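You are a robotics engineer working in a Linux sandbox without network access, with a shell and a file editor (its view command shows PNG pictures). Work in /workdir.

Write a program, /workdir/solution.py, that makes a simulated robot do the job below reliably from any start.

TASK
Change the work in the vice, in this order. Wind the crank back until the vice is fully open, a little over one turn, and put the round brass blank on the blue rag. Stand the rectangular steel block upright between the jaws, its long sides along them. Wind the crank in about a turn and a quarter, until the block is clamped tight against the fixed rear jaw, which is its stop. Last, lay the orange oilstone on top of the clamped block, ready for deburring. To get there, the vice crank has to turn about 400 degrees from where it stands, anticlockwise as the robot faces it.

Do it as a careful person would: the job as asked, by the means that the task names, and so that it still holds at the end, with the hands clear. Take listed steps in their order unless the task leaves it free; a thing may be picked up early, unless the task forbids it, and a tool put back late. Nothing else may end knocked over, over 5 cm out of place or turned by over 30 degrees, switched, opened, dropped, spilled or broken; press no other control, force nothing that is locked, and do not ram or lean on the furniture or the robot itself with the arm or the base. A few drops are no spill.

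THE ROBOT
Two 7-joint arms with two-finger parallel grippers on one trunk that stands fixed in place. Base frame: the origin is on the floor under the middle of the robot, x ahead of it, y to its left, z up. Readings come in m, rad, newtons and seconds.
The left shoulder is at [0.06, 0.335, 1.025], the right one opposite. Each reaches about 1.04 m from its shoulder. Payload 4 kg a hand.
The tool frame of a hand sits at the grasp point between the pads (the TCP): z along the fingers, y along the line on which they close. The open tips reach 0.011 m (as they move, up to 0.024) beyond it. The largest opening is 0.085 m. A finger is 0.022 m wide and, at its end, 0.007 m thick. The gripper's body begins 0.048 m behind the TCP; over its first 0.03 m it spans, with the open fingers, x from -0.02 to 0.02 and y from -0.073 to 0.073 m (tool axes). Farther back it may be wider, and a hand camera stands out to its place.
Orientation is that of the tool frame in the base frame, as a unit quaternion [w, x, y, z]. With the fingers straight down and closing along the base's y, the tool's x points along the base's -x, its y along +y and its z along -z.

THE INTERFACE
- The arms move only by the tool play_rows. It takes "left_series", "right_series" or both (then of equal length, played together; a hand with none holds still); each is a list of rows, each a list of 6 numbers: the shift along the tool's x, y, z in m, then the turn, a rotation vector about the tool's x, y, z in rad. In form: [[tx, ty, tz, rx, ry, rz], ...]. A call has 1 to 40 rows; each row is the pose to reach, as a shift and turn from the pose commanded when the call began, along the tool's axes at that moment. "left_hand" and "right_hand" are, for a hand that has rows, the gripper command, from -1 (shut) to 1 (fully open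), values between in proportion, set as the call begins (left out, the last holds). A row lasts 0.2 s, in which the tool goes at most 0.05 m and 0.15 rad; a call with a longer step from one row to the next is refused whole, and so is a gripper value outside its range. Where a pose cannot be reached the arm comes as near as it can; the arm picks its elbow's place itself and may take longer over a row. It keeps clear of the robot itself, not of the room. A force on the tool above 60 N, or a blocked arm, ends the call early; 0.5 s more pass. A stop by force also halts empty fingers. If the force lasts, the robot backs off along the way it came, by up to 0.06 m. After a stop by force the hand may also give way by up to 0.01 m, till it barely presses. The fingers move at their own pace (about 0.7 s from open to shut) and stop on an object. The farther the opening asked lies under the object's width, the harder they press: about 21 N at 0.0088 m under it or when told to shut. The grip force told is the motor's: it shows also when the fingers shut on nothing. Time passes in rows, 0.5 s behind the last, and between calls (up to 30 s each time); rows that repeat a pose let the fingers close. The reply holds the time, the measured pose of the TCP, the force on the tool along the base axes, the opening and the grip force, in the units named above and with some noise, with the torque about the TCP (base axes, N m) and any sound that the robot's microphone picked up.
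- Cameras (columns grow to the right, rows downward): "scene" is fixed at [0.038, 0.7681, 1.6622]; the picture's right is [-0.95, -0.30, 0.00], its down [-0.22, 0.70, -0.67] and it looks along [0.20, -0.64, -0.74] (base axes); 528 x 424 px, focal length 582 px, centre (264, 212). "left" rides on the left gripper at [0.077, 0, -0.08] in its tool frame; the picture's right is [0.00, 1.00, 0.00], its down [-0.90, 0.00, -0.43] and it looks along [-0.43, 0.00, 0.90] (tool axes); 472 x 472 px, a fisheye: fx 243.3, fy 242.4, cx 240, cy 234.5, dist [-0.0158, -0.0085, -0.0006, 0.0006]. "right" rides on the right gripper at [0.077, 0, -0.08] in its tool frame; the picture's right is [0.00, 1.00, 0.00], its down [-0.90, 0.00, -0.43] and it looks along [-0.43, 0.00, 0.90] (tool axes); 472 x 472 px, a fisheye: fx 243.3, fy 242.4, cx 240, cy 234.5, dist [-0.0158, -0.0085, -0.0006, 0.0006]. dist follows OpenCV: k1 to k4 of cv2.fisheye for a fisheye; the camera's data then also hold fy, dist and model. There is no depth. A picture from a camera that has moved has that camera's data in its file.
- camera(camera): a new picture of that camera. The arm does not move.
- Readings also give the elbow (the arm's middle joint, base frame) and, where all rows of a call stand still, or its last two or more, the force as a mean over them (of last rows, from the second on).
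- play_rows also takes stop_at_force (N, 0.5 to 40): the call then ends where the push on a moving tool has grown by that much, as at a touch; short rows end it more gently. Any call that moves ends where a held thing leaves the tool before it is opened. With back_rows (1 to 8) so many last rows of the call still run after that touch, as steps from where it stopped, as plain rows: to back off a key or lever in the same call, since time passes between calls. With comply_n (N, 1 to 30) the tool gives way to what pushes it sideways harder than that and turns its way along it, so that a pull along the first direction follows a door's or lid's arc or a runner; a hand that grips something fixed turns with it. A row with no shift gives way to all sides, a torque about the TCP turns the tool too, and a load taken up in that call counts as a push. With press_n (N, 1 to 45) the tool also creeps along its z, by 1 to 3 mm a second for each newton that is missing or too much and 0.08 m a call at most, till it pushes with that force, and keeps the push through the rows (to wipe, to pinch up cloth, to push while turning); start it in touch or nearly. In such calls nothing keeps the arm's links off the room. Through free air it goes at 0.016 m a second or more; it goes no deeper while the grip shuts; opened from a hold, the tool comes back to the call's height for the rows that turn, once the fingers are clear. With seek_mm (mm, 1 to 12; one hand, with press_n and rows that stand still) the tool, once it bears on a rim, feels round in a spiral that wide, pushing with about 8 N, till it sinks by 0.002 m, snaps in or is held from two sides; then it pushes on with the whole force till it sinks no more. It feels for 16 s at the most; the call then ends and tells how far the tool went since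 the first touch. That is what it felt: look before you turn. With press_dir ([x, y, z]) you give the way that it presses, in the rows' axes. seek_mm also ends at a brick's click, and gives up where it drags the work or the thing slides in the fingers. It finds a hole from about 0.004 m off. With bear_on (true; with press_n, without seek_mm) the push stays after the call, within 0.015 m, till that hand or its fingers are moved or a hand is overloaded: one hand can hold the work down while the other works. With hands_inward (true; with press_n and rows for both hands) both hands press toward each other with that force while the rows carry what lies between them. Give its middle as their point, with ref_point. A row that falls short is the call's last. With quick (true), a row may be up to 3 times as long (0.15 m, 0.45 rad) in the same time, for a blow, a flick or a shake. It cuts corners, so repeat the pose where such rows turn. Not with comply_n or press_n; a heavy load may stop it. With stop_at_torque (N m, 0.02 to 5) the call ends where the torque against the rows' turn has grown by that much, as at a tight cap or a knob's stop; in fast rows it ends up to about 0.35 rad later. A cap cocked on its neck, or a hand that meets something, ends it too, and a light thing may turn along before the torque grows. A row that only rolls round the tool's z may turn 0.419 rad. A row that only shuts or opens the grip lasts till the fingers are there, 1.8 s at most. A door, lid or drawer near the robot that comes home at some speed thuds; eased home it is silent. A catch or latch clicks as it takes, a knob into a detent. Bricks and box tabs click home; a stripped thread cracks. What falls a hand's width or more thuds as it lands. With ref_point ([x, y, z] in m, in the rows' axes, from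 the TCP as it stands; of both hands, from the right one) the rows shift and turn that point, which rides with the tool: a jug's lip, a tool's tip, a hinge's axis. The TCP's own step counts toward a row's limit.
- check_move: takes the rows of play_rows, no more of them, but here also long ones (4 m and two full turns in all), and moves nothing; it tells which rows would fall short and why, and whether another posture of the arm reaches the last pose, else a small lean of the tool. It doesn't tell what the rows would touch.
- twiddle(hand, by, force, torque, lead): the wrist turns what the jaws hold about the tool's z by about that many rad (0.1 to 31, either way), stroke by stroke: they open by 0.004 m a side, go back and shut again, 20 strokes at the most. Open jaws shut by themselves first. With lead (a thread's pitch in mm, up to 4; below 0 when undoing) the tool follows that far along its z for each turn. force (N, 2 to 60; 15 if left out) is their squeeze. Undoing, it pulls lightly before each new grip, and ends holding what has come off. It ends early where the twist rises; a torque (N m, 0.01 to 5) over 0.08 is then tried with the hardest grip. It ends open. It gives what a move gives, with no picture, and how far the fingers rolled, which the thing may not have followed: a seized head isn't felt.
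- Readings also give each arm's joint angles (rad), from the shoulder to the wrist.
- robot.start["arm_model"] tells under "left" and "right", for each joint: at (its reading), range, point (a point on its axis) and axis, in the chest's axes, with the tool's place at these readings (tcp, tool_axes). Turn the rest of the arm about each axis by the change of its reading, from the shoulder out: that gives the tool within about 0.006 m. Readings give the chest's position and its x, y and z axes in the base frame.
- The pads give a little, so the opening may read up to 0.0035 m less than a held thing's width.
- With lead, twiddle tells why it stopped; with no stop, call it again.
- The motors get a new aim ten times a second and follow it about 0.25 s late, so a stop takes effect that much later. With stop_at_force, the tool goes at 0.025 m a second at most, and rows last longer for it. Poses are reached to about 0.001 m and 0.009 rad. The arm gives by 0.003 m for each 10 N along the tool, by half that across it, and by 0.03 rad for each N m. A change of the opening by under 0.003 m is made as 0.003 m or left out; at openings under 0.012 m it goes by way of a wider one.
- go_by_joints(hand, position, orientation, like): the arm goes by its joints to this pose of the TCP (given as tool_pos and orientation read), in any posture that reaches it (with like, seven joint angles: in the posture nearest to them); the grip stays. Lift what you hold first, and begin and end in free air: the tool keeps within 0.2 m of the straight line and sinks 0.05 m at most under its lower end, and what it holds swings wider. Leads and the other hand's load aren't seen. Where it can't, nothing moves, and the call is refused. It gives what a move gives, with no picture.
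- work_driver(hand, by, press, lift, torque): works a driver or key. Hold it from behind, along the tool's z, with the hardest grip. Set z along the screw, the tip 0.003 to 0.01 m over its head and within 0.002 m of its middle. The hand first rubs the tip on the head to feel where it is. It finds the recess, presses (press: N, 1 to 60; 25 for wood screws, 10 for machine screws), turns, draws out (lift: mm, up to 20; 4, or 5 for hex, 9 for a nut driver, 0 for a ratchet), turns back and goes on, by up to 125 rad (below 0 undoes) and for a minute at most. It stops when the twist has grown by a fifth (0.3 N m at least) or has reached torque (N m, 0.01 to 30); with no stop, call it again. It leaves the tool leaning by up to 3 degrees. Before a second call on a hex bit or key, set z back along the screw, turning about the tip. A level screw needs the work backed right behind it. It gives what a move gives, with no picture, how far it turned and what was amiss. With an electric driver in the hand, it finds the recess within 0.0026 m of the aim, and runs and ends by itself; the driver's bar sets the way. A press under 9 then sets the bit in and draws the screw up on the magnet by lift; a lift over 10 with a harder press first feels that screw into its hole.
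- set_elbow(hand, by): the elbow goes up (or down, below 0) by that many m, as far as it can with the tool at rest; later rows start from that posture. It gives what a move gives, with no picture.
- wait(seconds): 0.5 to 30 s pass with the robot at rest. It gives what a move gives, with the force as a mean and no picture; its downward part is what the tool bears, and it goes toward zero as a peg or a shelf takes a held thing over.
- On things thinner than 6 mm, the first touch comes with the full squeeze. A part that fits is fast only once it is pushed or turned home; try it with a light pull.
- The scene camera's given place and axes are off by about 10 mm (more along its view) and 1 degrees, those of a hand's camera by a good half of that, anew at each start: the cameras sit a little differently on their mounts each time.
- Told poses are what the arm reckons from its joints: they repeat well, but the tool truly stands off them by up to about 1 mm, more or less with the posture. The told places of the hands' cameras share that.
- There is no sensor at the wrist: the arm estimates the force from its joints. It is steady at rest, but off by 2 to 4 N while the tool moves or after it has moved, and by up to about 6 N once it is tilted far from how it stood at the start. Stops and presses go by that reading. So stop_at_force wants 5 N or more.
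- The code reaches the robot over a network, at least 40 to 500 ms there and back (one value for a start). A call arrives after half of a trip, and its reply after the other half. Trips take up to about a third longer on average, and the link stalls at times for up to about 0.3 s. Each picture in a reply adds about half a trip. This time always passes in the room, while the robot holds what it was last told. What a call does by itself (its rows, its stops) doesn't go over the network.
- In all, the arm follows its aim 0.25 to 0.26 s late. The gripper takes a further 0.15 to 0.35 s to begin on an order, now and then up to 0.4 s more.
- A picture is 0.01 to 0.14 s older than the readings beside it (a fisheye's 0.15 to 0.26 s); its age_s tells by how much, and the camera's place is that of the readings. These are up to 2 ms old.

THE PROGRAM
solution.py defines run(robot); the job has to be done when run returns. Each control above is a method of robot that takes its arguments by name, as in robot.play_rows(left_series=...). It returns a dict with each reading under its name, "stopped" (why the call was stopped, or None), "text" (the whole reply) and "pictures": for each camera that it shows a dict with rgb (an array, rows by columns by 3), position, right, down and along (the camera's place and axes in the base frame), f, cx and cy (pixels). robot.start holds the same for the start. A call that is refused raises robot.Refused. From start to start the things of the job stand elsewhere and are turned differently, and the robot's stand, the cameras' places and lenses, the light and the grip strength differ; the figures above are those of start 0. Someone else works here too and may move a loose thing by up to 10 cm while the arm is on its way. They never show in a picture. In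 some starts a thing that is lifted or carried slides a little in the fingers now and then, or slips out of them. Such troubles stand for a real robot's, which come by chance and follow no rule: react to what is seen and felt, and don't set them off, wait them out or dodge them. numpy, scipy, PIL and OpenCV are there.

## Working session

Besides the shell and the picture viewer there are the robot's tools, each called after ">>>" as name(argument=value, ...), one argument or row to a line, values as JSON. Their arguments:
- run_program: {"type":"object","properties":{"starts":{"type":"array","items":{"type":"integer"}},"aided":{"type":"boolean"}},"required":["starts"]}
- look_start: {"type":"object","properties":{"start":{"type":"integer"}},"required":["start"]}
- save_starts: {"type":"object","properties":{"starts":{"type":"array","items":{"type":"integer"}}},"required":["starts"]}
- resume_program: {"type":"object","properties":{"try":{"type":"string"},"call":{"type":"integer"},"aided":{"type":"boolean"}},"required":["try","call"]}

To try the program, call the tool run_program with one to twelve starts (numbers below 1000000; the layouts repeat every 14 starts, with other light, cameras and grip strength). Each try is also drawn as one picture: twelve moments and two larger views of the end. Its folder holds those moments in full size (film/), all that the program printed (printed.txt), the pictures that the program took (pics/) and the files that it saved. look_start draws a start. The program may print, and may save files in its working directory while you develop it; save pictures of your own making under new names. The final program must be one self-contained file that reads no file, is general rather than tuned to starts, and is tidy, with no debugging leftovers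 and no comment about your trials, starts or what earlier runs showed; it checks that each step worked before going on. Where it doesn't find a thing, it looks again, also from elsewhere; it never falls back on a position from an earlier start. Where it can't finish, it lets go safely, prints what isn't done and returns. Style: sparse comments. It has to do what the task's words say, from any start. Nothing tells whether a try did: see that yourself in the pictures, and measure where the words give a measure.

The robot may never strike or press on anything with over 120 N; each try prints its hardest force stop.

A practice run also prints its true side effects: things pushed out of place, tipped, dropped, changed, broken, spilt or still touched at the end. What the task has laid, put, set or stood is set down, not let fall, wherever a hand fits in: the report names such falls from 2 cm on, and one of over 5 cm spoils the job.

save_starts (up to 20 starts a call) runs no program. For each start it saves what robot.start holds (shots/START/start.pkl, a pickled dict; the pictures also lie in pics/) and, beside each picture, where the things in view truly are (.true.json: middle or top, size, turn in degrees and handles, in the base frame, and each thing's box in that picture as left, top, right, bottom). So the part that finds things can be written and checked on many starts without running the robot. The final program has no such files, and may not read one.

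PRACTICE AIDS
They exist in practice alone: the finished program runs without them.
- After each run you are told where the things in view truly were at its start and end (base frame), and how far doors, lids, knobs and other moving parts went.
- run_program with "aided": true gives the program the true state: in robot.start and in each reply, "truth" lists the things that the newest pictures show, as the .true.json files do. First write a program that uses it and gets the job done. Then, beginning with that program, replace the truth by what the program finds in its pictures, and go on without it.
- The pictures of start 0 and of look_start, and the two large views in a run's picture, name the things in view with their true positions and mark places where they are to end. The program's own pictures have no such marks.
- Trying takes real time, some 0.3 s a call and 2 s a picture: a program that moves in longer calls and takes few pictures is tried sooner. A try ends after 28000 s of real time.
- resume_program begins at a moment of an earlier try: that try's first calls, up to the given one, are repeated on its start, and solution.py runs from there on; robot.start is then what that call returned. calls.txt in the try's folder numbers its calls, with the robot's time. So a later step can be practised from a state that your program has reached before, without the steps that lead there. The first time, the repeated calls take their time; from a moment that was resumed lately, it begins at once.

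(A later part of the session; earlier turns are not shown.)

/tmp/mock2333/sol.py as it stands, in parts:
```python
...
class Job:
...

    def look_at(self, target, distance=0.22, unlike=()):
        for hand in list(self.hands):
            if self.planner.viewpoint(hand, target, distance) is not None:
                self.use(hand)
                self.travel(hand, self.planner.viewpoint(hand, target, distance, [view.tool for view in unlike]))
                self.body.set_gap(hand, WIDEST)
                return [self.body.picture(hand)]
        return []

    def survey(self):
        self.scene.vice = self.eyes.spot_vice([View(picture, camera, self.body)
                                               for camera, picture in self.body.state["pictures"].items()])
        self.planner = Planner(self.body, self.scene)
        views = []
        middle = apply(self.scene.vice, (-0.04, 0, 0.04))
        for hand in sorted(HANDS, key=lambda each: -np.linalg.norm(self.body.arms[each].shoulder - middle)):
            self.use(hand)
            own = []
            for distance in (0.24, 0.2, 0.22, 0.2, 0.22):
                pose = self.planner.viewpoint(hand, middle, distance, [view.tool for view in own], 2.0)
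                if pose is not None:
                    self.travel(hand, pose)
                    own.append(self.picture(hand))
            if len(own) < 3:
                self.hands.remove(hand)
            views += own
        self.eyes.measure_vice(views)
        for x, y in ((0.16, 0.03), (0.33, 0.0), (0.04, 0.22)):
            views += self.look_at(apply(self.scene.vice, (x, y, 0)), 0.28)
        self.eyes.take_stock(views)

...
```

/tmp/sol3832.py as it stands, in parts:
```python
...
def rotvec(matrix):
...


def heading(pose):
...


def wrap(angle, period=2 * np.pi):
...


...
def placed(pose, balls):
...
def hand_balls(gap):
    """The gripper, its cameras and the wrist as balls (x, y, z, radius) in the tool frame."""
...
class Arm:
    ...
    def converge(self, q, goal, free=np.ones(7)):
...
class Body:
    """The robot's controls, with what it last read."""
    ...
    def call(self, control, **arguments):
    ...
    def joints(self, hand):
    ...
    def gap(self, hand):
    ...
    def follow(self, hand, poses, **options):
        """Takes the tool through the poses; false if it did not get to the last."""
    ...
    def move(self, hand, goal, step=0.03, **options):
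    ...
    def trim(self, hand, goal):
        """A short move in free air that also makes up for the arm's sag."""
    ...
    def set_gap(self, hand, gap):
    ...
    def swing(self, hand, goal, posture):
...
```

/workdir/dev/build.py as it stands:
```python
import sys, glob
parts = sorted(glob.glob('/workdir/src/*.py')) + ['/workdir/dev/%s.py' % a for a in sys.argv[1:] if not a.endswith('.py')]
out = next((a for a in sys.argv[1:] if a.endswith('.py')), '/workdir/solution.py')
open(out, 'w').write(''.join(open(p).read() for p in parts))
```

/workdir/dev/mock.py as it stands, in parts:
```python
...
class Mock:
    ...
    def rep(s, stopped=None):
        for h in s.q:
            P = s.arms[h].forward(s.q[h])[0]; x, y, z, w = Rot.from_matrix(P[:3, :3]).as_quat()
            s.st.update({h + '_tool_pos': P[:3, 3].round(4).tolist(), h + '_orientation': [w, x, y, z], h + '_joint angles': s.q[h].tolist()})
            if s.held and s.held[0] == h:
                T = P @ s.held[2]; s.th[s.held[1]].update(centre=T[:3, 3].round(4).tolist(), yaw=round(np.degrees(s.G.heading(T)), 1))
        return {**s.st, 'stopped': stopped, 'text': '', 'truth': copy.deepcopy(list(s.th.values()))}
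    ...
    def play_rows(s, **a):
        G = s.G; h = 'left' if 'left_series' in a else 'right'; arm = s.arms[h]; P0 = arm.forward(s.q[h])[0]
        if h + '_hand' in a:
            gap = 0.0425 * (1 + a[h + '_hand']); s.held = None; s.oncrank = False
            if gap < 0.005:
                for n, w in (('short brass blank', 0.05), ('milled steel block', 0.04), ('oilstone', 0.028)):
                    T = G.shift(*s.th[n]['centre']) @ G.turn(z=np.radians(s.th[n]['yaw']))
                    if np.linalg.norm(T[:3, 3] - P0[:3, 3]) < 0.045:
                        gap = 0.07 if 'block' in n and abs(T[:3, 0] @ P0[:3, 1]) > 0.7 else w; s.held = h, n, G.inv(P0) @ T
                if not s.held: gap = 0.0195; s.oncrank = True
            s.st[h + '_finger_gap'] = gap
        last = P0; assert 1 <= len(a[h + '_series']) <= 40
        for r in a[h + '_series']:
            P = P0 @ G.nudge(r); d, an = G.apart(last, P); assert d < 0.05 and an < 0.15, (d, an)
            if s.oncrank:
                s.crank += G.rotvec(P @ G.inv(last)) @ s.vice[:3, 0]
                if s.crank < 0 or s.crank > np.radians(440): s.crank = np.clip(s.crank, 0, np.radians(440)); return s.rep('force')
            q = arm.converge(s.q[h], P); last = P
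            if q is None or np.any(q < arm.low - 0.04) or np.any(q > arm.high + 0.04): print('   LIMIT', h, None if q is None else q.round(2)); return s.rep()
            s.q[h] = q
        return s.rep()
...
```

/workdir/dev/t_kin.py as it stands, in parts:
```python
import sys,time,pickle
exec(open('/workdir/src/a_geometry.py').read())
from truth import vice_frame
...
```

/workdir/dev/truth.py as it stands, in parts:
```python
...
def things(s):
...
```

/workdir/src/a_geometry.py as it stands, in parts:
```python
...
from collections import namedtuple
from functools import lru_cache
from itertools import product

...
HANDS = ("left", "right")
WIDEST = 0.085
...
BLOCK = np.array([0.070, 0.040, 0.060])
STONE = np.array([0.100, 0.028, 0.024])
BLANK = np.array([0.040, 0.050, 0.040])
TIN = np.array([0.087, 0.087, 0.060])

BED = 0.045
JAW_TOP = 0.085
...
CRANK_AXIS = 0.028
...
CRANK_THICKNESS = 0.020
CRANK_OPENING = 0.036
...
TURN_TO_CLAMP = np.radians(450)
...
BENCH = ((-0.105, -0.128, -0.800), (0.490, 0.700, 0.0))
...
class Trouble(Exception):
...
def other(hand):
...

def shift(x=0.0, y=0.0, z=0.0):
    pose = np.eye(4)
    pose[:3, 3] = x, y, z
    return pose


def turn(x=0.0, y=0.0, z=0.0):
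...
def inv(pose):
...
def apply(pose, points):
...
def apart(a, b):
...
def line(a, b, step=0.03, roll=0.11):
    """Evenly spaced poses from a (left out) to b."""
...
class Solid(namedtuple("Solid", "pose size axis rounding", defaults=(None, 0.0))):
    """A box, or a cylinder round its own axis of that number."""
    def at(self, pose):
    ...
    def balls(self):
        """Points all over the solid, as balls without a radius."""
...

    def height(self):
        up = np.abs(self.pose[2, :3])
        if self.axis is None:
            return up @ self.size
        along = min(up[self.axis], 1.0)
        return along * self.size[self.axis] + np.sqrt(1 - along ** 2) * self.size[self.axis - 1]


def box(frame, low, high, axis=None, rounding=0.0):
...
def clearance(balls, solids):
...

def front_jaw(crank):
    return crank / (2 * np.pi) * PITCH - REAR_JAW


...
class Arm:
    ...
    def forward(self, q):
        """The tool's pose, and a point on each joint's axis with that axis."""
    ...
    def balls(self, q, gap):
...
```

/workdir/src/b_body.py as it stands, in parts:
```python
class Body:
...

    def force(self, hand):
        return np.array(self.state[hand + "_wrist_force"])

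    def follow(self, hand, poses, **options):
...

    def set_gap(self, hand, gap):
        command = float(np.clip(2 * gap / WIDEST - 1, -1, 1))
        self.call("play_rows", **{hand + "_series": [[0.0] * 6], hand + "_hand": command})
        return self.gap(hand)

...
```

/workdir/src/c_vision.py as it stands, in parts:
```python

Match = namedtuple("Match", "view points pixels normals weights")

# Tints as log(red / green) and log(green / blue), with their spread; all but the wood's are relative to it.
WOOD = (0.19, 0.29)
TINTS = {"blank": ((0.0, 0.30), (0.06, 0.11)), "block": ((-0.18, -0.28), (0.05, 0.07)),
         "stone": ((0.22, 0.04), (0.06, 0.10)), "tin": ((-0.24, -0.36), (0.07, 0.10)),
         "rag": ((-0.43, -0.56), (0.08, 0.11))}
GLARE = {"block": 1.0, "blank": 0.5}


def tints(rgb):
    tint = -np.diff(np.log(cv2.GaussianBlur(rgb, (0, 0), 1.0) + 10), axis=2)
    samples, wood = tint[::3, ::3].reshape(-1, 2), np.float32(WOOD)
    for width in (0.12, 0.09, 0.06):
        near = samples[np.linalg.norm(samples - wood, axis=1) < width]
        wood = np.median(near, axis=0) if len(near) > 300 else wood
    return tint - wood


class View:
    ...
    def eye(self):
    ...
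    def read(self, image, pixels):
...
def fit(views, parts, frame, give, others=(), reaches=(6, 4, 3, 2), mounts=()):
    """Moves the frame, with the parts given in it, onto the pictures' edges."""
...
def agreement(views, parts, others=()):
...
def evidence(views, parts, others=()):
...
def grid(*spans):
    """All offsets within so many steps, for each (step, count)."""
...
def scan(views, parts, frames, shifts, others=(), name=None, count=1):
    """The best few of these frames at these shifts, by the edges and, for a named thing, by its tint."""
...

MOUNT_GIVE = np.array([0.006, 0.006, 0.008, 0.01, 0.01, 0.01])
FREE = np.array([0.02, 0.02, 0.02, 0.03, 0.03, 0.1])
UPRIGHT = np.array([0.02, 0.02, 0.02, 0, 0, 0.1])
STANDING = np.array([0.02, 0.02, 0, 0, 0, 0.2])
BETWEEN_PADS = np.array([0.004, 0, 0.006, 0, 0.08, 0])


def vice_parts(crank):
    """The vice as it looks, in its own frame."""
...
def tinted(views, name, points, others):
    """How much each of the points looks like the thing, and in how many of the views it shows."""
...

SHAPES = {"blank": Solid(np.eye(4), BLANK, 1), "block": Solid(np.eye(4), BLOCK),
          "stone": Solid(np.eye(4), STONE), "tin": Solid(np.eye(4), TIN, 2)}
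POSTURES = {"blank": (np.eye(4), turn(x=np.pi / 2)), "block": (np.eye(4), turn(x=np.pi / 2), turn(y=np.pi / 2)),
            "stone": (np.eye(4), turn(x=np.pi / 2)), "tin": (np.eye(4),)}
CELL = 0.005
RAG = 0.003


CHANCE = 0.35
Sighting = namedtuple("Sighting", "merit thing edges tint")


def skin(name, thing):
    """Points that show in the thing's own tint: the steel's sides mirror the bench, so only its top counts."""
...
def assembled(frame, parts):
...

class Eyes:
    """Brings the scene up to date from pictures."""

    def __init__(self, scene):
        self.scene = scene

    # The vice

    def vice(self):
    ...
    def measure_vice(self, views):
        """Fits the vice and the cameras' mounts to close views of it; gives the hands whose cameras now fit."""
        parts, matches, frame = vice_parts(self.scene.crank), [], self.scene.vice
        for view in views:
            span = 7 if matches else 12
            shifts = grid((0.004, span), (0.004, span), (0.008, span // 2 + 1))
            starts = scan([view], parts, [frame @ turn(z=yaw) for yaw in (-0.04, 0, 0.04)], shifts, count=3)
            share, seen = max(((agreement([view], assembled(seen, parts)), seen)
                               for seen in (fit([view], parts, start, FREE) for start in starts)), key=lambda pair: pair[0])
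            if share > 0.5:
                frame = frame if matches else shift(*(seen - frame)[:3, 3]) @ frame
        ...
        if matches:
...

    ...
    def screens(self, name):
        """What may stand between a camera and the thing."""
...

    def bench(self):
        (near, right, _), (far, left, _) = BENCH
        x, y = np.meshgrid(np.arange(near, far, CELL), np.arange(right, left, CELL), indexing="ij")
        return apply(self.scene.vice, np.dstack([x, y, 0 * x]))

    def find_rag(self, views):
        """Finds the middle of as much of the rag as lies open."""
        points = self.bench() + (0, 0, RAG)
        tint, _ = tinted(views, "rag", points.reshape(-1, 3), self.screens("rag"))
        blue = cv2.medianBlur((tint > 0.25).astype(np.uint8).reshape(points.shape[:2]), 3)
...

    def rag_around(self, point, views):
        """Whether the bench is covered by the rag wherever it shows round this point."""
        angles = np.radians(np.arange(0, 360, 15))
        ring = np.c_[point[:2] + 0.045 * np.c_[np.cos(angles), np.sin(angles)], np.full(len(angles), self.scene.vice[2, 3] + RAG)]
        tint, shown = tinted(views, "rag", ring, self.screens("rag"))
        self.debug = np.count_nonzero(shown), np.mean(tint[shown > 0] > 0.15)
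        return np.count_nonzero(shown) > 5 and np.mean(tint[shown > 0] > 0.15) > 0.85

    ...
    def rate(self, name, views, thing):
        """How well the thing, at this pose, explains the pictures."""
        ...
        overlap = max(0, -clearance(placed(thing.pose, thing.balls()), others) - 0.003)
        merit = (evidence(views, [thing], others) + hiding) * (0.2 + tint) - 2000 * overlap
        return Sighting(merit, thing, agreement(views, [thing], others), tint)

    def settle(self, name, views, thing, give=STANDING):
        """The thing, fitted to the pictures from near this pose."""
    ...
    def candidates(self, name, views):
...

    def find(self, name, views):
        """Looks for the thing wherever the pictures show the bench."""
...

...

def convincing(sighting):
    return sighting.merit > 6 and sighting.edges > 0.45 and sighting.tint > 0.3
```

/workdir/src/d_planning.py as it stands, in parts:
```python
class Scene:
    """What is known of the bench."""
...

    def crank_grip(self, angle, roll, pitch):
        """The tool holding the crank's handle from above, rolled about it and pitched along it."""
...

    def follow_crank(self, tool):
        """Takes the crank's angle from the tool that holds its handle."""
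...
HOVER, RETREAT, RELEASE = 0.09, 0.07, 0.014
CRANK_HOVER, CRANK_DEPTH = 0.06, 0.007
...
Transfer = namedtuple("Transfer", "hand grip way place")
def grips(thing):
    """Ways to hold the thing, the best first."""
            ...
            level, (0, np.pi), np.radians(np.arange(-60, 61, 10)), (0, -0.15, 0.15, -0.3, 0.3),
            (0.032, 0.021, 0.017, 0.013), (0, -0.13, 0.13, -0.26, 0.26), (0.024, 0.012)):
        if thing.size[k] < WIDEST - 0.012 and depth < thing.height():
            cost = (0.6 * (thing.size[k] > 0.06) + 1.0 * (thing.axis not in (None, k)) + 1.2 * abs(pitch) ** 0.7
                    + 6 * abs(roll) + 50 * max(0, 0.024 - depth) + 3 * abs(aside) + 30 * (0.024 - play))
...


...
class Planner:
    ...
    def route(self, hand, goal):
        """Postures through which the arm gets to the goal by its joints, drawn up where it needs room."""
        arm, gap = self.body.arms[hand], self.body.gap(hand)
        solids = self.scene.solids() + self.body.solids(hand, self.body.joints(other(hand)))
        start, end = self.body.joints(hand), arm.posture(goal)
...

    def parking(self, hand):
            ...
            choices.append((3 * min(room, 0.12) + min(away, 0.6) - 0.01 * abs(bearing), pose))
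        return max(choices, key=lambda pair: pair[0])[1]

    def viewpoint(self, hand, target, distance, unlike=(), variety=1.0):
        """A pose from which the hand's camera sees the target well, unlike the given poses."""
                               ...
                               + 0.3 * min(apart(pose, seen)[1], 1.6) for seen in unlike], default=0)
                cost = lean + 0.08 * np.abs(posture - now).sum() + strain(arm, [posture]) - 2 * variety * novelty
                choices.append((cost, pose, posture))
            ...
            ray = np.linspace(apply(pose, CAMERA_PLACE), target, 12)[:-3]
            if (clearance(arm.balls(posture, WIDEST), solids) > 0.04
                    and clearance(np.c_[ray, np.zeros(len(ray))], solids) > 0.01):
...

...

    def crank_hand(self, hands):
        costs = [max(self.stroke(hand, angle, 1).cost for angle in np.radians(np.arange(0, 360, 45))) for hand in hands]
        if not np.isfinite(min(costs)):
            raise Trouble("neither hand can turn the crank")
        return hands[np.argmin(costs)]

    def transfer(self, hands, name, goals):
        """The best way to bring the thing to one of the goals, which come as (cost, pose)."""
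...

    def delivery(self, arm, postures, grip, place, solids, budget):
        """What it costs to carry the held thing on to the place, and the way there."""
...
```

```bash
cd /workdir && mkdir -p old && cp -r src old/src_v1 && python3 - <<'EOF'
import re
p='src/c_vision.py'; s=open(p).read()

# constants to the top
for block in ['''MOUNT_GIVE = np.array([0.006, 0.006, 0.008, 0.01, 0.01, 0.01])
FREE = np.array([0.02, 0.02, 0.02, 0.03, 0.03, 0.1])
UPRIGHT = np.array([0.02, 0.02, 0.02, 0, 0, 0.1])
STANDING = np.array([0.02, 0.02, 0, 0, 0, 0.2])
BETWEEN_PADS = np.array([0.004, 0, 0.006, 0, 0.08, 0])


''','''SHAPES = {"blank": Solid(np.eye(4), BLANK, 1), "block": Solid(np.eye(4), BLOCK),
          "stone": Solid(np.eye(4), STONE), "tin": Solid(np.eye(4), TIN, 2)}
POSTURES = {"blank": (np.eye(4), turn(x=np.pi / 2)), "block": (np.eye(4), turn(x=np.pi / 2), turn(y=np.pi / 2)),
            "stone": (np.eye(4), turn(x=np.pi / 2)), "tin": (np.eye(4),)}
CELL = 0.005
RAG = 0.003


CHANCE = 0.35
Sighting = namedtuple("Sighting", "merit thing edges tint")


''','''

def convincing(sighting):
    return sighting.merit > 6 and sighting.edges > 0.45 and sighting.tint > 0.3
''']:
    assert block in s; s=s.replace(block,'')
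s=s.replace('''Match = namedtuple("Match", "view points pixels normals weights")

''','''Match = namedtuple("Match", "view points pixels normals weights")
Sighting = namedtuple("Sighting", "merit thing edges tint")

SHAPES = {"blank": Solid(np.eye(4), BLANK, 1), "block": Solid(np.eye(4), BLOCK),
          "stone": Solid(np.eye(4), STONE), "tin": Solid(np.eye(4), TIN, 2)}
POSTURES = {"blank": (np.eye(4), turn(x=np.pi / 2)), "block": (np.eye(4), turn(x=np.pi / 2), turn(y=np.pi / 2)),
            "stone": (np.eye(4), turn(x=np.pi / 2)), "tin": (np.eye(4),)}
CELL = 0.005
CHANCE = 0.35

# How far a fit may shift a frame along its axes and turn it about them.
MOUNT_GIVE = np.array([0.006, 0.006, 0.008, 0.01, 0.01, 0.01])
FREE = np.array([0.02, 0.02, 0.02, 0.03, 0.03, 0.1])
UPRIGHT = np.array([0.02, 0.02, 0.02, 0, 0, 0.1])
STANDING = np.array([0.02, 0.02, 0, 0, 0, 0.2])
BETWEEN_PADS = np.array([0.004, 0, 0.006, 0, 0.08, 0])

''')
s=re.sub(r'\n *self\.debug = .*','',s)
s=s.replace('''class Eyes:''','''def convincing(sighting):
    return sighting.merit > 6 and sighting.edges > 0.45 and sighting.tint > 0.3


class Eyes:''')
a=s.index('    def find(self, name, views):')
s=s[:a]+'''    def sight(self, name, views):
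        """The thing where the pictures show it, or None."""
        sightings = [self.rate(name, views, self.settle(name, views, thing)) for thing in self.candidates(name, views)]
        best = max(sightings, key=lambda sighting: sighting.merit, default=None)
        return best.thing if best and convincing(best) else None

    def find(self, name, views):
        if name == "rag":
            return self.find_rag(views)
        thing = self.sight(name, views)
        if thing:
            self.scene.things[name] = thing
        return bool(thing)

    def gone(self, name, view):
        """Whether the picture shows the thing's place, and nothing of its tint there."""
        tint, shown = tinted([view], name, skin(name, self.scene.things[name]), self.screens(name))
        return shown.mean() > 0.3 and tint @ shown < 0.35 * shown.sum()

    def unmoved(self, name, view):
        before, now = self.scene.things[name], self.sight(name, [view])
        if now is None:
            return not self.gone(name, view)
        corners = [np.array(list(product(*zip(-each.size / 2, each.size / 2)))) for each in (before, now)]
        self.scene.things[name] = now if stray(before, now) > 0.013 else before
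        return self.scene.things[name] is before

    def review(self, names, view):
        """Follows those of the things that have left their places."""
        for name in names:
            if name in self.scene.things and self.gone(name, view):
                thing = self.sight(name, [view])
                if thing and apart(thing.pose, self.scene.things[name].pose)[0] < 0.12:
                    self.scene.things[name] = thing

    def in_hand(self, name, view, held):
        """The held thing in the tool's frame, as it now sits between the pads."""
        pitches, give = np.radians(np.arange(-20, 21, 4)), BETWEEN_PADS
        if held.axis is not None:
            pitches, give = [0], give * (1, 1, 1, 0, 0, 0)
        shifts = (grid((0.002, 4), (0, 0), (0.002, 4)) + (0, 0, 0.004)) @ view.tool[:3, :3].T
        starts = scan([view], [held], [view.tool @ turn(y=pitch) for pitch in pitches], shifts, name=name, count=3)
        frames = [fit([view], [held], start, give, reaches=(5, 3, 2)) for start in [view.tool] + starts]
        share, frame = best_of((agreement([view], assembled(frame, [held])), frame) for frame in frames)
        return held.at(inv(view.tool) @ frame @ held.pose) if share > 0.6 else held
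'''
s=s.replace('''        corners = [np.array(list(product(*zip(-each.size / 2, each.size / 2)))) for each in (before, now)]
''','')
s=s.replace('''            share, seen = max(((agreement([view], assembled(seen, parts)), seen)
                               for seen in (fit([view], parts, start, FREE) for start in starts)), key=lambda pair: pair[0])
''','''            fitted = [fit([view], parts, start, FREE) for start in starts]
            share, seen = best_of((agreement([view], assembled(each, parts)), each) for each in fitted)
''')
s=s.replace('''        merit = (evidence(views, [thing], others) + hiding) * (0.2 + tint) - 2000 * overlap
''','''        usual = 1.0 if thing.pose[2, 2] > 0.9 else 0.85
        merit = (evidence(views, [thing], others) + hiding) * (0.2 + tint) * usual - 2000 * overlap
''')
open(p,'w').write(s)

p='src/a_geometry.py'; s=open(p).read()
s=s.replace('''TIN = np.array([0.087, 0.087, 0.060])
''','''TIN = np.array([0.087, 0.087, 0.060])
RAG = 0.003
''')
s=s.replace('''def shift(x=0.0''','''def best_of(pairs):
    return max(pairs, key=lambda pair: pair[0])


def shift(x=0.0''')
s=s.replace('''def front_jaw(crank):''','''def stray(a, b):
    """How far the one solid stands out of the other."""
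    return b.distance(apply(a.pose, a.balls()[:, :3])).max()


def front_jaw(crank):''')
open(p,'w').write(s)

p='src/d_planning.py'; s=open(p).read()
s=s.replace('''    def crank_grip(self''','''    def clutter(self):
        """The layer over the bench in which something may lie unseen."""
        return box(self.vice, BENCH[0], BENCH[1][:2] + (BLOCK[2],))

    def crank_grip(self''')
s=s.replace("(0.032, 0.021, 0.017, 0.013)","(0.032, 0.021, 0.018, 0.013)").replace("cost = (0.6 * (thing.size[k] > 0.06)","cost = (1.2 * (thing.size[k] > 0.06)")
s=s.replace("solids = self.scene.solids() + self.body.solids(hand, self.body.joints(other(hand)))","solids = self.scene.solids() + [self.scene.clutter()] + self.body.solids(hand, self.body.joints(other(hand)))")
s=s.replace("if (clearance(arm.balls(posture, WIDEST), solids) > 0.04","if (clearance(arm.balls(posture, WIDEST), solids + [self.scene.clutter()]) > 0.04")
s=s.replace("        return max(choices, key=lambda pair: pair[0])[1]","        return best_of(choices)[1]")
s=s.replace('''    def crank_hand(self, hands):
        costs = [max(self.stroke(hand, angle, 1).cost for angle in np.radians(np.arange(0, 360, 45))) for hand in hands]
        if not np.isfinite(min(costs)):
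            raise Trouble("neither hand can turn the crank")
        return hands[np.argmin(costs)]
''','''    def crank_hand(self):
        costs = [max(self.stroke(hand, angle, 1).cost for angle in np.radians(np.arange(0, 360, 45))) for hand in HANDS]
        if not np.isfinite(min(costs)):
            raise Trouble("neither hand can turn the crank")
        return HANDS[np.argmin(costs)]
''')
s=s.replace('''    def delivery(self, arm''','''    def onward(self, hand, name, grip, goals):
        """The best way on to one of the goals for a thing that is already in the hand."""
        arm, solids, grip = self.body.arms[hand], self.solids(hand, [name]), grip._replace(pose=self.body.aim[hand])
        least, best = np.inf, None
        for extra, goal in goals:
            place = goal @ inv(grip.held.pose)
            cost, way = self.delivery(arm, [self.body.joints(hand)], grip, place, solids, least - extra)
            if cost + extra < least:
                least, best = cost + extra, Transfer(hand, grip, way, place)
        return best

    def delivery(self, arm''')
open(p,'w').write(s)
EOF
cat > src/e_job.py <<'EOF'


STEPS = {"vice": "find the vice", "stock": "find the things on the bench", "open": "wind the vice fully open",
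         "blank": "put the blank on the rag", "block": "stand the block between the jaws",
         "clamp": "clamp the block", "stone": "lay the oilstone on the block", "check": "check the finished work"}
BENCH_SPOTS = ((0.16, 0.03), (0.33, 0.0), (0.04, 0.22), (0.02, -0.07), (0.06, 0.38), (0.42, 0.07), (-0.05, 0.12))
TOUCH = {"blank": 7, "block": 12, "stone": 6}
CRANK_FORCE = 22
PATIENCE = 14


class Job:
    def __init__(self, robot):
        self.body, self.scene = Body(robot), Scene()
        self.eyes, self.planner = Eyes(self.scene), None
        self.hands, self.parked = list(HANDS), set()
        self.done, self.unsure = set(), set()

    # Moving about

    def go(self, hand, goal):
        arm, stops = self.body.arms[hand], self.planner.route(hand, goal)
        legs = [posture for a, b in zip(stops, stops[1:])
                for posture in np.linspace(a, b, 2 + int(np.abs(b - a)[:6].max() / 0.8))[1:]]
        self.parked.discard(hand)
        for posture in legs[:-1]:
            self.body.swing(hand, arm.forward(posture)[0], posture)
        self.body.swing(hand, goal, legs[-1])

    def park(self, hand):
        if hand not in self.parked:
            self.go(hand, self.planner.rest[hand])
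            self.parked.add(hand)

    def travel(self, hand, goal):
        """Brings this hand to the goal, with the other one out of its way."""
        self.park(other(hand))
        self.hands.sort(key=lambda each: each != hand)
        self.go(hand, goal)

    def reach(self, hand, goal, force=8):
        return self.body.move(hand, goal, 0.005, stop_at_force=force)

    def let_go(self, hand, distance=RETREAT):
        if self.body.grips(hand):
            self.body.set_gap(hand, self.body.gap(hand) + RELEASE)
        self.body.move(hand, self.body.aim[hand] @ shift(z=-distance), 0.015)

    # Looking

    def picture(self, hand):
        self.body.call("wait", seconds=0.5)
        return self.body.picture(hand)

    def look(self, hand, pose):
        self.travel(hand, pose)
        self.body.set_gap(hand, WIDEST)
        return self.body.picture(hand)

    def look_at(self, target, distance=0.22, unlike=(), hands=None):
        """A list of one new view of the target, or of none if no camera gets there."""
        for hand in hands or self.hands:
            pose = self.planner.viewpoint(hand, target, distance, [view.tool for view in unlike])
            if pose is not None:
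                return [self.look(hand, pose)]
        return []

    def look_round(self, distances, hands=None):
        views = []
        for distance in distances:
            views += self.look_at(apply(self.scene.vice, (-0.04, 0, 0.04)), distance, views, hands)
        return views

    def spot_vice(self):
        for _ in range(4):
            if any(self.eyes.spot_vice(self.picture(camera)) for camera in HANDS + ("scene",)):
                return
            for hand in HANDS:
                self.body.roll(hand, 1.2)
        raise Trouble("it is in none of the pictures")

    def survey(self):
        self.spot_vice()
        self.planner, views = Planner(self.body, self.scene), []
        for hand in sorted(HANDS, key=lambda each: -apart(self.body.pose(each), self.scene.vice)[0]):
            views += self.look_round((0.24, 0.2, 0.22, 0.2, 0.22), [hand])
        hands = self.eyes.measure_vice(views)
        if not hands:
            raise Trouble("the close views of it do not agree")
        self.hands = [hand for hand in self.hands if hand in hands]
        if not self.eyes.read_crank([view for view in views if view.camera in hands]):
            self.unsure.add("crank")

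    def read_crank(self, views):
        while not self.eyes.read_crank(views):
            more = self.look_at(self.scene.crank_grip(self.scene.crank, 0, 0)[:3, 3], 0.22, views)
            if not more or len(views) > 5:
                raise Trouble("the crank's handle is not to be seen")
            views = views + more
        self.unsure.discard("crank")

    def search(self, names):
        """Looks over the bench, from more and more places, till the things are found."""
        views = []
        for x, y in BENCH_SPOTS:
            views += self.look_at(apply(self.scene.vice, (x, y, 0)), 0.28)
            if len(views) > 2:
                names = [name for name in names if not self.eyes.find(name, views)]
            if not names:
                return views
        if names != ["tin"]:
            raise Trouble(f"the {names[0]} is not to be seen")
        return views

    def locate(self, name, least=1):
        """Finds the thing anew, in so many views at the least."""
        views = []
        for _ in range(4):
            views += self.look_at(self.scene.things[name].pose[:3, 3], 0.22, views)
            if len(views) >= least and self.eyes.find(name, views):
                return views
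        return self.search([name])

    # The crank

    def next_stroke(self, hand, sense, near=None, from_above=False):
        """A stroke of the crank from where it stands, and the tool's pose at its beginning."""
        stroke = self.planner.stroke(hand, self.scene.crank, sense, near, from_above)
        if not stroke.turn:
            raise Trouble("the crank is out of reach")
        return abs(stroke.turn), self.scene.crank_grip(self.scene.crank, stroke.roll, stroke.pitch)

    def stroke(self, hand, by):
        """Turns the crank, with the hand rolling along; false if it would go no farther."""
        if abs(self.body.set_gap(hand, 0) - CRANK_THICKNESS) > 0.005:
            raise Trouble("the handle is not in the fingers")
        axis, count = self.scene.vice @ shift(z=CRANK_AXIS), int(np.ceil(abs(by) / 0.06))
        start = inv(axis) @ self.body.pose(hand)
        self.body.follow(hand, [axis @ turn(x=by * part / count) @ start for part in range(1, count + 1)],
                         stop_at_force=CRANK_FORCE)
        free = not self.body.state["stopped"]
        self.scene.follow_crank(self.body.pose(hand))
        if abs(self.body.gap(hand) - CRANK_THICKNESS) > 0.005:
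            raise Trouble("the handle has left the fingers")
        self.body.set_gap(hand, CRANK_OPENING)
        return free

    def strokes(self, hand, sense, limit, by):
        halt = None
        for _ in range(30):
            if self.stroke(hand, sense * min(by, abs(limit - self.scene.crank) + 0.03)):
                halt = None
            elif halt is not None and abs(self.scene.crank - halt) < 0.1:
                return True
            else:
                halt = self.scene.crank
            if sense * (limit - self.scene.crank) < 0.02:
                return halt is not None
            by, grip = self.next_stroke(hand, sense, self.body.joints(hand))
            self.body.move(hand, grip)
        return False

    def wind(self, sense, end):
        """Winds to the end, and a little beyond if the crank allows; true if it came to a stop."""
        if "crank" in self.unsure:
            self.read_crank(self.look_round((0.2, 0.22, 0.2)))
        hand = self.planner.crank_hand()
        by, grip = self.next_stroke(hand, sense, from_above=True)
        self.travel(hand, grip @ shift(z=-CRANK_HOVER))
        self.body.set_gap(hand, CRANK_OPENING)
        self.unsure.add("crank")
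        try:
            if not self.reach(hand, grip):
                raise Trouble("the fingers struck the handle")
            halted = self.strokes(hand, sense, sense * (max(sense * end, sense * self.scene.crank) + 0.3), by)
            self.body.move(hand, self.next_stroke(hand, -sense, self.body.joints(hand), True)[1])
        finally:
            self.let_go(hand, CRANK_HOVER)
        return halted

    def open_vice(self):
        if not self.wind(-1, 0) or self.scene.crank > 0.15:
            raise Trouble("the crank is not at its open stop")
        self.unsure.discard("crank")

    def clamp(self):
        halted, driven = self.wind(1, TURN_TO_CLAMP), self.scene.crank
        views = self.look_round((0.2, 0.22, 0.2))
        self.read_crank(views)
        if not self.eyes.find("block", views):
            self.locate("block", 2)
        if not self.in_place("block") or self.scene.crank < TURN_TO_CLAMP - 0.15:
            self.done -= {"open", "block"}
            raise Trouble("the block does not sit square against the rear jaw")
        if not halted and driven - self.scene.crank < 0.07:
            raise Trouble("the crank is still slack")

    # Loose things

    def places(self, name):
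        """Where the thing is to be set down, as (cost, pose)."""
        thing, flips = self.scene.things[name], (turn(), turn(x=np.pi))
        if name == "blank":
            middle = shift(*self.scene.rag) @ shift(z=thing.height() / 2)
            return [(0, middle @ turn(z=yaw) @ thing.level()) for yaw in np.radians(np.arange(0, 360, 30))]
        if name == "block":
            middle = self.scene.vice @ shift(z=BED + BLOCK[2] / 2) @ turn(z=np.pi / 2)
            return [(0, middle @ turn(z=yaw) @ flip) for yaw, flip in product((0, np.pi), flips)]
        middle = shift(z=(BLOCK[2] + thing.height()) / 2) @ self.scene.things["block"].pose
        return [(1.5 * (quarter % 2), middle @ turn(z=quarter * np.pi / 2) @ thing.level()) for quarter in range(4)]

    def spare_places(self, name):
        """Free places on the bench, where the thing can be taken hold of anew."""
        thing, solids = self.scene.things[name], self.scene.solids([name])[1:]
        points = self.scene.bench()[10:-10:8, 10:-10:8].reshape(-1, 3)
        room = np.min([solid.distance(points) for solid in solids], axis=0)
        points = points[(room > 0.06) & (np.linalg.norm(points - thing.pose[:3, 3], axis=1) > 0.05)]
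        nearest = points[np.argsort(np.linalg.norm(points - self.scene.vice[:3, 3], axis=1))[:4]]
        return [(0.2 * rank, shift(*point) @ shift(z=thing.height() / 2) @ turn(z=yaw) @ thing.level())
                for rank, point in enumerate(nearest) for yaw in np.radians(np.arange(0, 360, 45))]

    def in_place(self, name, views=()):
        thing = self.scene.things[name]
        if name == "blank":
            return self.eyes.on_rag(thing, views)
        reference = self.places(name)[0][1]
        along, across, up = np.abs(apply(inv(reference), thing.pose[:3, 3]))
        if name == "block":
            return along < 0.012 and across < 0.007 and up < 0.005 and stray(thing, thing.at(
                shift(*(thing.pose - reference)[:3, 3]) @ reference)) < 0.004
        return along < 0.02 and across < 0.01 and up < 0.006

    def hover(self, name):
        """Brings a hand over the thing, where it has just been seen to be, and gives the plan for it."""
        for looks in range(6):
            plan = (self.planner.transfer(self.hands, name, self.places(name))
                    or self.planner.transfer(self.hands, name, self.spare_places(name)))
            if plan is None:
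                raise Trouble(f"the {name} is out of reach")
            over = plan.grip.pose @ shift(z=-HOVER)
            distance, angle = apart(self.body.pose(plan.hand), over)
            if looks and distance < 0.035 and angle < 0.4:
                self.body.move(plan.hand, over)
                return plan
            view = self.look(plan.hand, over)
            if not self.eyes.find(name, [view]):
                self.locate(name)
            self.eyes.review(set(SHAPES) - self.done - {name}, view)
        raise Trouble(f"the {name} does not keep still")

    def holds(self, plan):
        return self.body.grips(plan.hand) and abs(self.body.gap(plan.hand) - plan.grip.width) < 0.005

    def track(self, name, plan):
        """Notes where the held thing is, and makes sure that it is still held."""
        self.scene.things[name] = plan.grip.held.at(self.body.pose(plan.hand) @ plan.grip.held.pose)
        if not self.holds(plan):
            raise Trouble(f"the {name} is not in the fingers")

    def take(self, name, plan):
        self.body.set_gap(plan.hand, plan.grip.opening)
        if not self.reach(plan.hand, plan.grip.pose):
            raise Trouble(f"the hand met something on its way to the {name}")
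        if not self.eyes.unmoved(name, self.picture(plan.hand)):
            raise Trouble(f"the {name} has been moved")
        self.body.set_gap(plan.hand, 0)
        self.track(name, plan)

    def convey(self, name, plan):
        """Carries the thing to over its place, and gives a view of it there."""
        arrived = self.body.follow(plan.hand, plan.way)
        self.track(name, plan)
        if not arrived:
            raise Trouble(f"the way of the {name} is blocked")
        return self.picture(plan.hand)

    def lower(self, hand, place, force):
        """Lowers the load till it touches; true if that is at the place."""
        if self.reach(hand, shift(z=0.008) @ place, force):
            self.body.move(hand, shift(z=-0.045) @ place, 0.0015, stop_at_force=force)
        return abs(self.body.pose(hand)[2, 3] - place[2, 3]) < 0.015

    def set_down(self, name, plan, view):
        hand, goal = plan.hand, plan.place @ plan.grip.held.pose
        rise = shift(z=(plan.way[-1] - plan.place)[2, 3])
        held = self.eyes.in_hand(name, view, plan.grip.held)
        if not self.planner.admits(hand, name, plan.grip._replace(held=held), goal, rise):
            held = plan.grip.held
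        plan = plan._replace(grip=plan.grip._replace(held=held))
        for aside in (0, 0.002, -0.002, 0.004, -0.004):
            place = shift(*aside * self.scene.vice[:3, 0]) @ goal @ inv(held.pose)
            self.body.trim(hand, rise @ place)
            landed = self.holds(plan) and self.lower(hand, place, TOUCH[name])
            self.track(name, plan)
            if landed:
                return
            self.body.move(hand, rise @ place, 0.015)
        raise Trouble(f"the {name} does not go down into its place")

    def put_back(self, name, plan):
        hand = plan.hand
        nearest = np.argmin([apart(pose, self.body.aim[hand])[0] for pose in plan.way])
        self.body.follow(hand, line(self.body.aim[hand], plan.way[nearest]) + plan.way[nearest:0:-1])
        self.lower(hand, plan.grip.pose, TOUCH[name])
        self.track(name, plan)

    def pick_and_place(self, name):
        plan = self.hover(name)
        try:
            self.take(name, plan)
            view = self.convey(name, plan)
            spot = (plan.place @ plan.grip.held.pose)[:3, 3]
            if name == "blank" and not self.eyes.rag_around(spot, [view]) and self.eyes.find_rag([view]):
                onward = self.planner.onward(plan.hand, name, plan.grip, self.places(name))
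                plan, view = (onward, self.convey(name, onward)) if onward else (plan, view)
            self.set_down(name, plan, view)
        except Trouble:
            if self.holds(plan):
                self.put_back(name, plan)
            raise
        finally:
            self.let_go(plan.hand)

    def bring(self, name):
        if name in self.unsure:
            self.locate(name, 2)
        self.unsure.add(name)
        self.pick_and_place(name)
        if not self.in_place(name, self.locate(name)):
            if name == "blank":
                self.search(["rag"])
            raise Trouble(f"the {name} is not yet in its place")
        self.unsure.discard(name)

    def check(self):
        for name in ("blank", "stone"):
            if not self.in_place(name, self.locate(name)) and not self.in_place(name, self.locate(name, 3)):
                self.done.discard(name)
                raise Trouble(f"the {name} has left its place")

    def left(self):
        return [step for step in STEPS if step not in self.done]

    def run(self):
        actions = {"vice": self.survey, "stock": partial(self.search, ["blank", "stone", "tin", "block", "rag"]),
                   "open": self.open_vice, "clamp": self.clamp, "check": self.check,
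                   **{name: partial(self.bring, name) for name in TOUCH}}
        setbacks = 0
        while self.left() and setbacks < PATIENCE:
            step = self.left()[0]
            try:
                actions[step]()
                self.done.add(step)
            except Exception as trouble:
                setbacks += 1
                print(f"Could not yet {STEPS[step]}: {trouble}")
        for hand in self.hands + [other(self.hands[0])] if self.planner else ():
            with suppress(Trouble):
                self.park(hand)
        print("Not done: " + "; ".join(STEPS[step] for step in self.left()) if self.left() else "Done.")


def run(robot):
    Job(robot).run()
EOF
python3 - <<'EOF'
p='/workdir/src/a_geometry.py'; s=open(p).read()
s=s.replace("from functools import lru_cache\n","from contextlib import suppress\nfrom functools import lru_cache, partial\n")
s=s.replace('''    def height(self):''','''    def level(self):
        """The turn that lays the solid flat on the face that is now its lowest, with its long way along x."""
        up = np.argmax(np.abs(self.pose[2, :3]))
        if self.axis is not None and abs(self.pose[2, self.axis]) < 0.7:
            return np.eye(4)
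        along, above = np.eye(3)[int(up == 0)], np.eye(3)[up] * np.sign(self.pose[2, up])
        pose = np.eye(4)
        pose[:3, :3] = along, np.cross(above, along), above
        return pose

    def height(self):''')
open(p,'w').write(s)
EOF
```

```text
(no output)
```

```bash
cd /workdir && python3 - <<'EOF'
def edit(p, *pairs):
    s=open(p).read()
    for a,b in pairs:
        assert s.count(a)==1,(p,a,s.count(a)); s=s.replace(a,b)
    open(p,'w').write(s)
edit('src/b_body.py',
('''    def force(self, hand):
        return np.array(self.state[hand + "_wrist_force"])
''','''    def grips(self, hand):
        return self.state[hand + "_grip_force"] > 3
'''),
('''    def set_gap(self''','''    def roll(self, hand, by):
        """Rolls the hand where it is, the way in which the wrist had more room at the start."""
        tool, _, axes = self.arms[hand].forward(self.joints(hand))
        sense = -np.sign(self.robot.start[hand + "_joint angles"][6] * axes[6] @ tool[:3, 2])
        self.move(hand, self.aim[hand] @ turn(z=sense * by))

    def set_gap(self'''))
edit('src/c_vision.py',
('''    def bench(self):
        (near, right, _), (far, left, _) = BENCH
        x, y = np.meshgrid(np.arange(near, far, CELL), np.arange(right, left, CELL), indexing="ij")
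        return apply(self.scene.vice, np.dstack([x, y, 0 * x]))

''',''),
("points = self.bench() + (0, 0, RAG)","points = self.scene.bench() + (0, 0, RAG)"),
("points = self.bench()\n","points = self.scene.bench()\n"),
('''    def rag_around(self, point, views):
        """Whether the bench is covered by the rag wherever it shows round this point."""
        angles = np.radians(np.arange(0, 360, 15))
        ring = np.c_[point[:2] + 0.045 * np.c_[np.cos(angles), np.sin(angles)], np.full(len(angles), self.scene.vice[2, 3] + RAG)]
        tint, shown = tinted(views, "rag", ring, self.screens("rag"))
        return np.count_nonzero(shown) > 5 and np.mean(tint[shown > 0] > 0.15) > 0.85
''','''    def rag_around(self, pose, views):
        """How much of the bench that shows round this place is covered by the rag."""
        angles = np.radians(np.arange(0, 360, 15))
        ring = 0.045 * np.c_[np.cos(angles), np.sin(angles), 0 * angles] + (*pose[:2, 3], self.scene.vice[2, 3] + RAG)
        tint, shown = tinted(views, "rag", ring, self.screens("rag"))
        return np.mean(tint[shown > 0] > 0.15) if np.count_nonzero(shown) > 5 else 0.0
'''),
('''        parts, matches, frame = vice_parts(self.scene.crank), [], self.scene.vice
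        for view in views:
''','''        parts, matches, frame = vice_parts(self.scene.crank), [], self.scene.vice
        for view in views:
            view.mount[:] = 0
'''))
edit('src/d_planning.py',
('''    def clutter(self):''','''    def bench(self):
        """A grid of points all over the bench's top."""
        (near, right, _), (far, left, _) = BENCH
        x, y = np.meshgrid(np.arange(near, far, CELL), np.arange(right, left, CELL), indexing="ij")
        return apply(self.vice, np.dstack([x, y, 0 * x]))

    def clutter(self):'''),
("unlike=(), variety=1.0):","unlike=()):"),("- 2 * variety * novelty","- 4 * novelty"),
('''    def delivery(self, arm''','''    def admits(self, hand, name, width, place, rise):
        """Whether the hand can get from where it is down to the place, let go there and draw back."""
        poses = [rise @ place, place, place @ shift(z=-RETREAT)]
        balls = np.array([placed(pose, hand_balls(width + RELEASE)) for pose in poses])
        return (self.body.arms[hand].track(self.body.joints(hand), poses)
                and clearance(balls, self.solids(hand, [name])).min() > -0.002)

    def delivery(self, arm'''))
edit('src/e_job.py',
("key=lambda each: -apart(self.body.pose(each), self.scene.vice)[0]):","key=lambda each: self.body.arms[each].shoulder[1] * self.scene.vice[1, 3]):"),
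('''    def read_crank(self, views):
        while not self.eyes.read_crank(views):
            more = self.look_at(self.scene.crank_grip(self.scene.crank, 0, 0)[:3, 3], 0.22, views)
            if not more or len(views) > 5:
                raise Trouble("the crank's handle is not to be seen")
            views = views + more
        self.unsure.discard("crank")
''','''    def read_crank(self):
        views = []
        for _ in range(7):
            views += self.look_at(apply(self.scene.vice, (-0.13, 0, 0.05)), 0.23, views)
            if len(views) > 3 and self.eyes.read_crank(views):
                self.unsure.discard("crank")
                return
        raise Trouble("the crank's handle is not to be seen")
'''),
('''    def look_round(self, distances, hands=None):
        views = []
        for distance in distances:
            views += self.look_at(apply(self.scene.vice, (-0.04, 0, 0.04)), distance, views, hands)
        return views

''',''),
('''            views += self.look_round((0.24, 0.2, 0.22, 0.2, 0.22), [hand])
''','''            own = []
            for distance in (0.24, 0.2, 0.22, 0.2, 0.22):
                own += self.look_at(apply(self.scene.vice, (-0.04, 0, 0.04)), distance, own, [hand])
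            views += own
'''),
("self.read_crank(self.look_round((0.2, 0.22, 0.2)))","self.read_crank()"),
('''        views = self.look_round((0.2, 0.22, 0.2))
        self.read_crank(views)
        if not self.eyes.find("block", views):
            self.locate("block", 2)
        if not self.in_place("block") or self.scene.crank < TURN_TO_CLAMP - 0.15:
            self.done -= {"open", "block"}
            raise Trouble("the block does not sit square against the rear jaw")
        if not halted and driven - self.scene.crank < 0.07:
            raise Trouble("the crank is still slack")
''','''        if not halted:
            self.read_crank()
        if not self.seen_in_place("block") or self.scene.crank < TURN_TO_CLAMP - 0.15:
            self.done -= {"open", "block"}
            raise Trouble("the block does not sit square against the rear jaw")
        if not halted and driven - self.scene.crank < 0.07:
            raise Trouble("the crank is still slack")
'''),
('''        thing, flips = self.scene.things[name], (turn(), turn(x=np.pi))
''','''        thing = self.scene.things[name]
'''),
("product((0, np.pi), flips)]","product((0, np.pi), FLIPS)]"),
('''        return [(0.2 * rank, shift(*point) @ shift(z=thing.height() / 2) @ turn(z=yaw) @ thing.level())
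                for rank, point in enumerate(nearest) for yaw in np.radians(np.arange(0, 360, 45))]
''','''        postures = [(0, flip) for flip in FLIPS] + [(2, thing.level())]
        return [(cost + 0.2 * rank, shift(*point) @ shift(z=thing.at(posture).height() / 2) @ turn(z=yaw) @ posture)
                for rank, point in enumerate(nearest) for cost, posture in postures
                for yaw in np.radians(np.arange(0, 360, 45))]
'''),
('''    def in_place(self, name, views=()):
        thing = self.scene.things[name]
        if name == "blank":
            return self.eyes.on_rag(thing, views)
        reference = self.places(name)[0][1]
        along, across, up = np.abs(apply(inv(reference), thing.pose[:3, 3]))
        if name == "block":
            return along < 0.012 and across < 0.007 and up < 0.005 and stray(thing, thing.at(
                shift(*(thing.pose - reference)[:3, 3]) @ reference)) < 0.004
        return along < 0.02 and across < 0.01 and up < 0.006
''','''    def in_place(self, name, views):
        pose, place = self.scene.things[name].pose, self.places(name)[0][1]
        along, across, _ = np.abs(apply(self.scene.vice[:3, :3].T @ np.eye(3, 4), (pose - place)[:3, 3]))
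        if abs(pose[2, 3] - place[2, 3]) > 0.008:
            return False
        if name == "blank":
            return self.eyes.rag_around(pose, views) > 0.7
        if name == "block":
            return along < 0.007 and across < 0.012 and np.abs(np.diag(inv(place) @ pose)).min() > 0.99
        return along < 0.011 and across < 0.02

    def seen_in_place(self, name):
        return self.in_place(name, self.locate(name)) or self.in_place(name, self.locate(name, 3))
'''.replace("apply(self.scene.vice[:3, :3].T @ np.eye(3, 4), (pose - place)[:3, 3])","(pose - place)[:3, 3] @ self.scene.vice[:3, :3]")),
("if not self.planner.admits(hand, name, plan.grip._replace(held=held), goal, rise):","if not self.planner.admits(hand, name, plan.grip.width, goal @ inv(held.pose), rise):"),
('''            spot = (plan.place @ plan.grip.held.pose)[:3, 3]
            if name == "blank" and not self.eyes.rag_around(spot, [view]) and self.eyes.find_rag([view]):
''','''            off_rag = name == "blank" and self.eyes.rag_around(plan.place @ plan.grip.held.pose, [view]) < 0.85
            if off_rag and self.eyes.find_rag([view]):
'''),
("if not self.in_place(name, self.locate(name)):\n            if name","if not self.seen_in_place(name):\n            if name"),
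("if not self.in_place(name, self.locate(name)) and not self.in_place(name, self.locate(name, 3)):","if not self.seen_in_place(name):"),
("for hand in self.hands + [other(self.hands[0])] if self.planner else ():","for hand in HANDS if self.planner else ():"),
("CRANK_FORCE = 22\n","FLIPS = (np.eye(4), turn(x=np.pi))\nCRANK_FORCE = 22\n"))
EOF
cat > dev/aided.py <<'EOF'


# ---------------------------------------------------------------- dev: perception from the truth (mock only)
TRUE = {}
NAMES = {"blank": "short brass blank", "block": "milled steel block", "stone": "oilstone", "tin": "scrap tin"}


class View:
    def __init__(self, picture, camera, body):
        self.camera = camera
        self.tool, self.gap = (body.pose(camera), body.gap(camera)) if camera in HANDS else (None, None)


class Eyes:
    def __init__(self, scene):
        self.scene = scene

    def spot_vice(self, view):
        j = TRUE["vice jaws"]
        self.scene.vice = shift(j["top"][0], j["top"][1], 0.86) @ turn(z=np.radians(j["yaw"] + 90))
        return True

    def measure_vice(self, views):
        return [h for h in HANDS if sum(v.camera == h for v in views) >= 3]

    def read_crank(self, views): return True
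    def unmoved(self, name, view): return True
    def review(self, names, view): pass
    def in_hand(self, name, view, held): return held
    def rag_around(self, pose, views): return 1.0 * (np.linalg.norm(pose[:2, 3] - self.scene.rag[:2]) < 0.05)

    def sight(self, name, views):
        t = TRUE[NAMES[name]]
        return SHAPES[name].at(np.array(t["pose"]) if "pose" in t else shift(*t["centre"]) @ turn(z=np.radians(t["yaw"])))

    def find(self, name, views):
        if name == "rag":
            self.scene.rag = np.array(TRUE["blue rag"]["centre"])
        else:
            self.scene.things[name] = self.sight(name, views)
        return True
EOF
cat > dev/log.py <<'EOF'


# ---------------------------------------------------------------- dev: logging
import pickle
import time
import traceback
TRUE = globals().get("TRUE", {})
LONG = {"blank": "short brass blank", "block": "milled steel block", "stone": "oilstone", "tin": "scrap tin"}
LOG = open("log.txt", "w")
SHOTS = [0]


def note(*words):
    print(*words, file=LOG, flush=True)


def absorb(reply):
    for t in reply.get("truth") or []:
        old = TRUE.get(t["name"])
        if old and "centre" in t and "moves" not in t and "offcut" not in t["name"] and np.linalg.norm(np.subtract(old["centre"], t["centre"])) > 0.003:
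            note("   truth:", t["name"], old["centre"], old.get("yaw"), "->", t["centre"], t.get("yaw"), t.get("tilt"))
        TRUE[t["name"]] = t


_call, _init, _view = Body.call, Body.__init__, View.__init__


def call(self, control, **arguments):
    self.count += 1
    reply = _call(self, control, **arguments)
    absorb(reply)
    hand = arguments.get("hand") or next((h for h in HANDS if h + "_series" in arguments), None)
    brief = {k.replace("_series", ""): (len(v) if k.endswith("series") else round(v, 2) if isinstance(v, float) else v) for k, v in arguments.items() if k not in ("like", "position", "orientation")}
    extra = [l for l in reply["text"].split("\n") if l and not l.startswith(("left_", "right_", "chest", "clock", "truth", "left joints", "right joints", "stopped"))] if control != "camera" else ""
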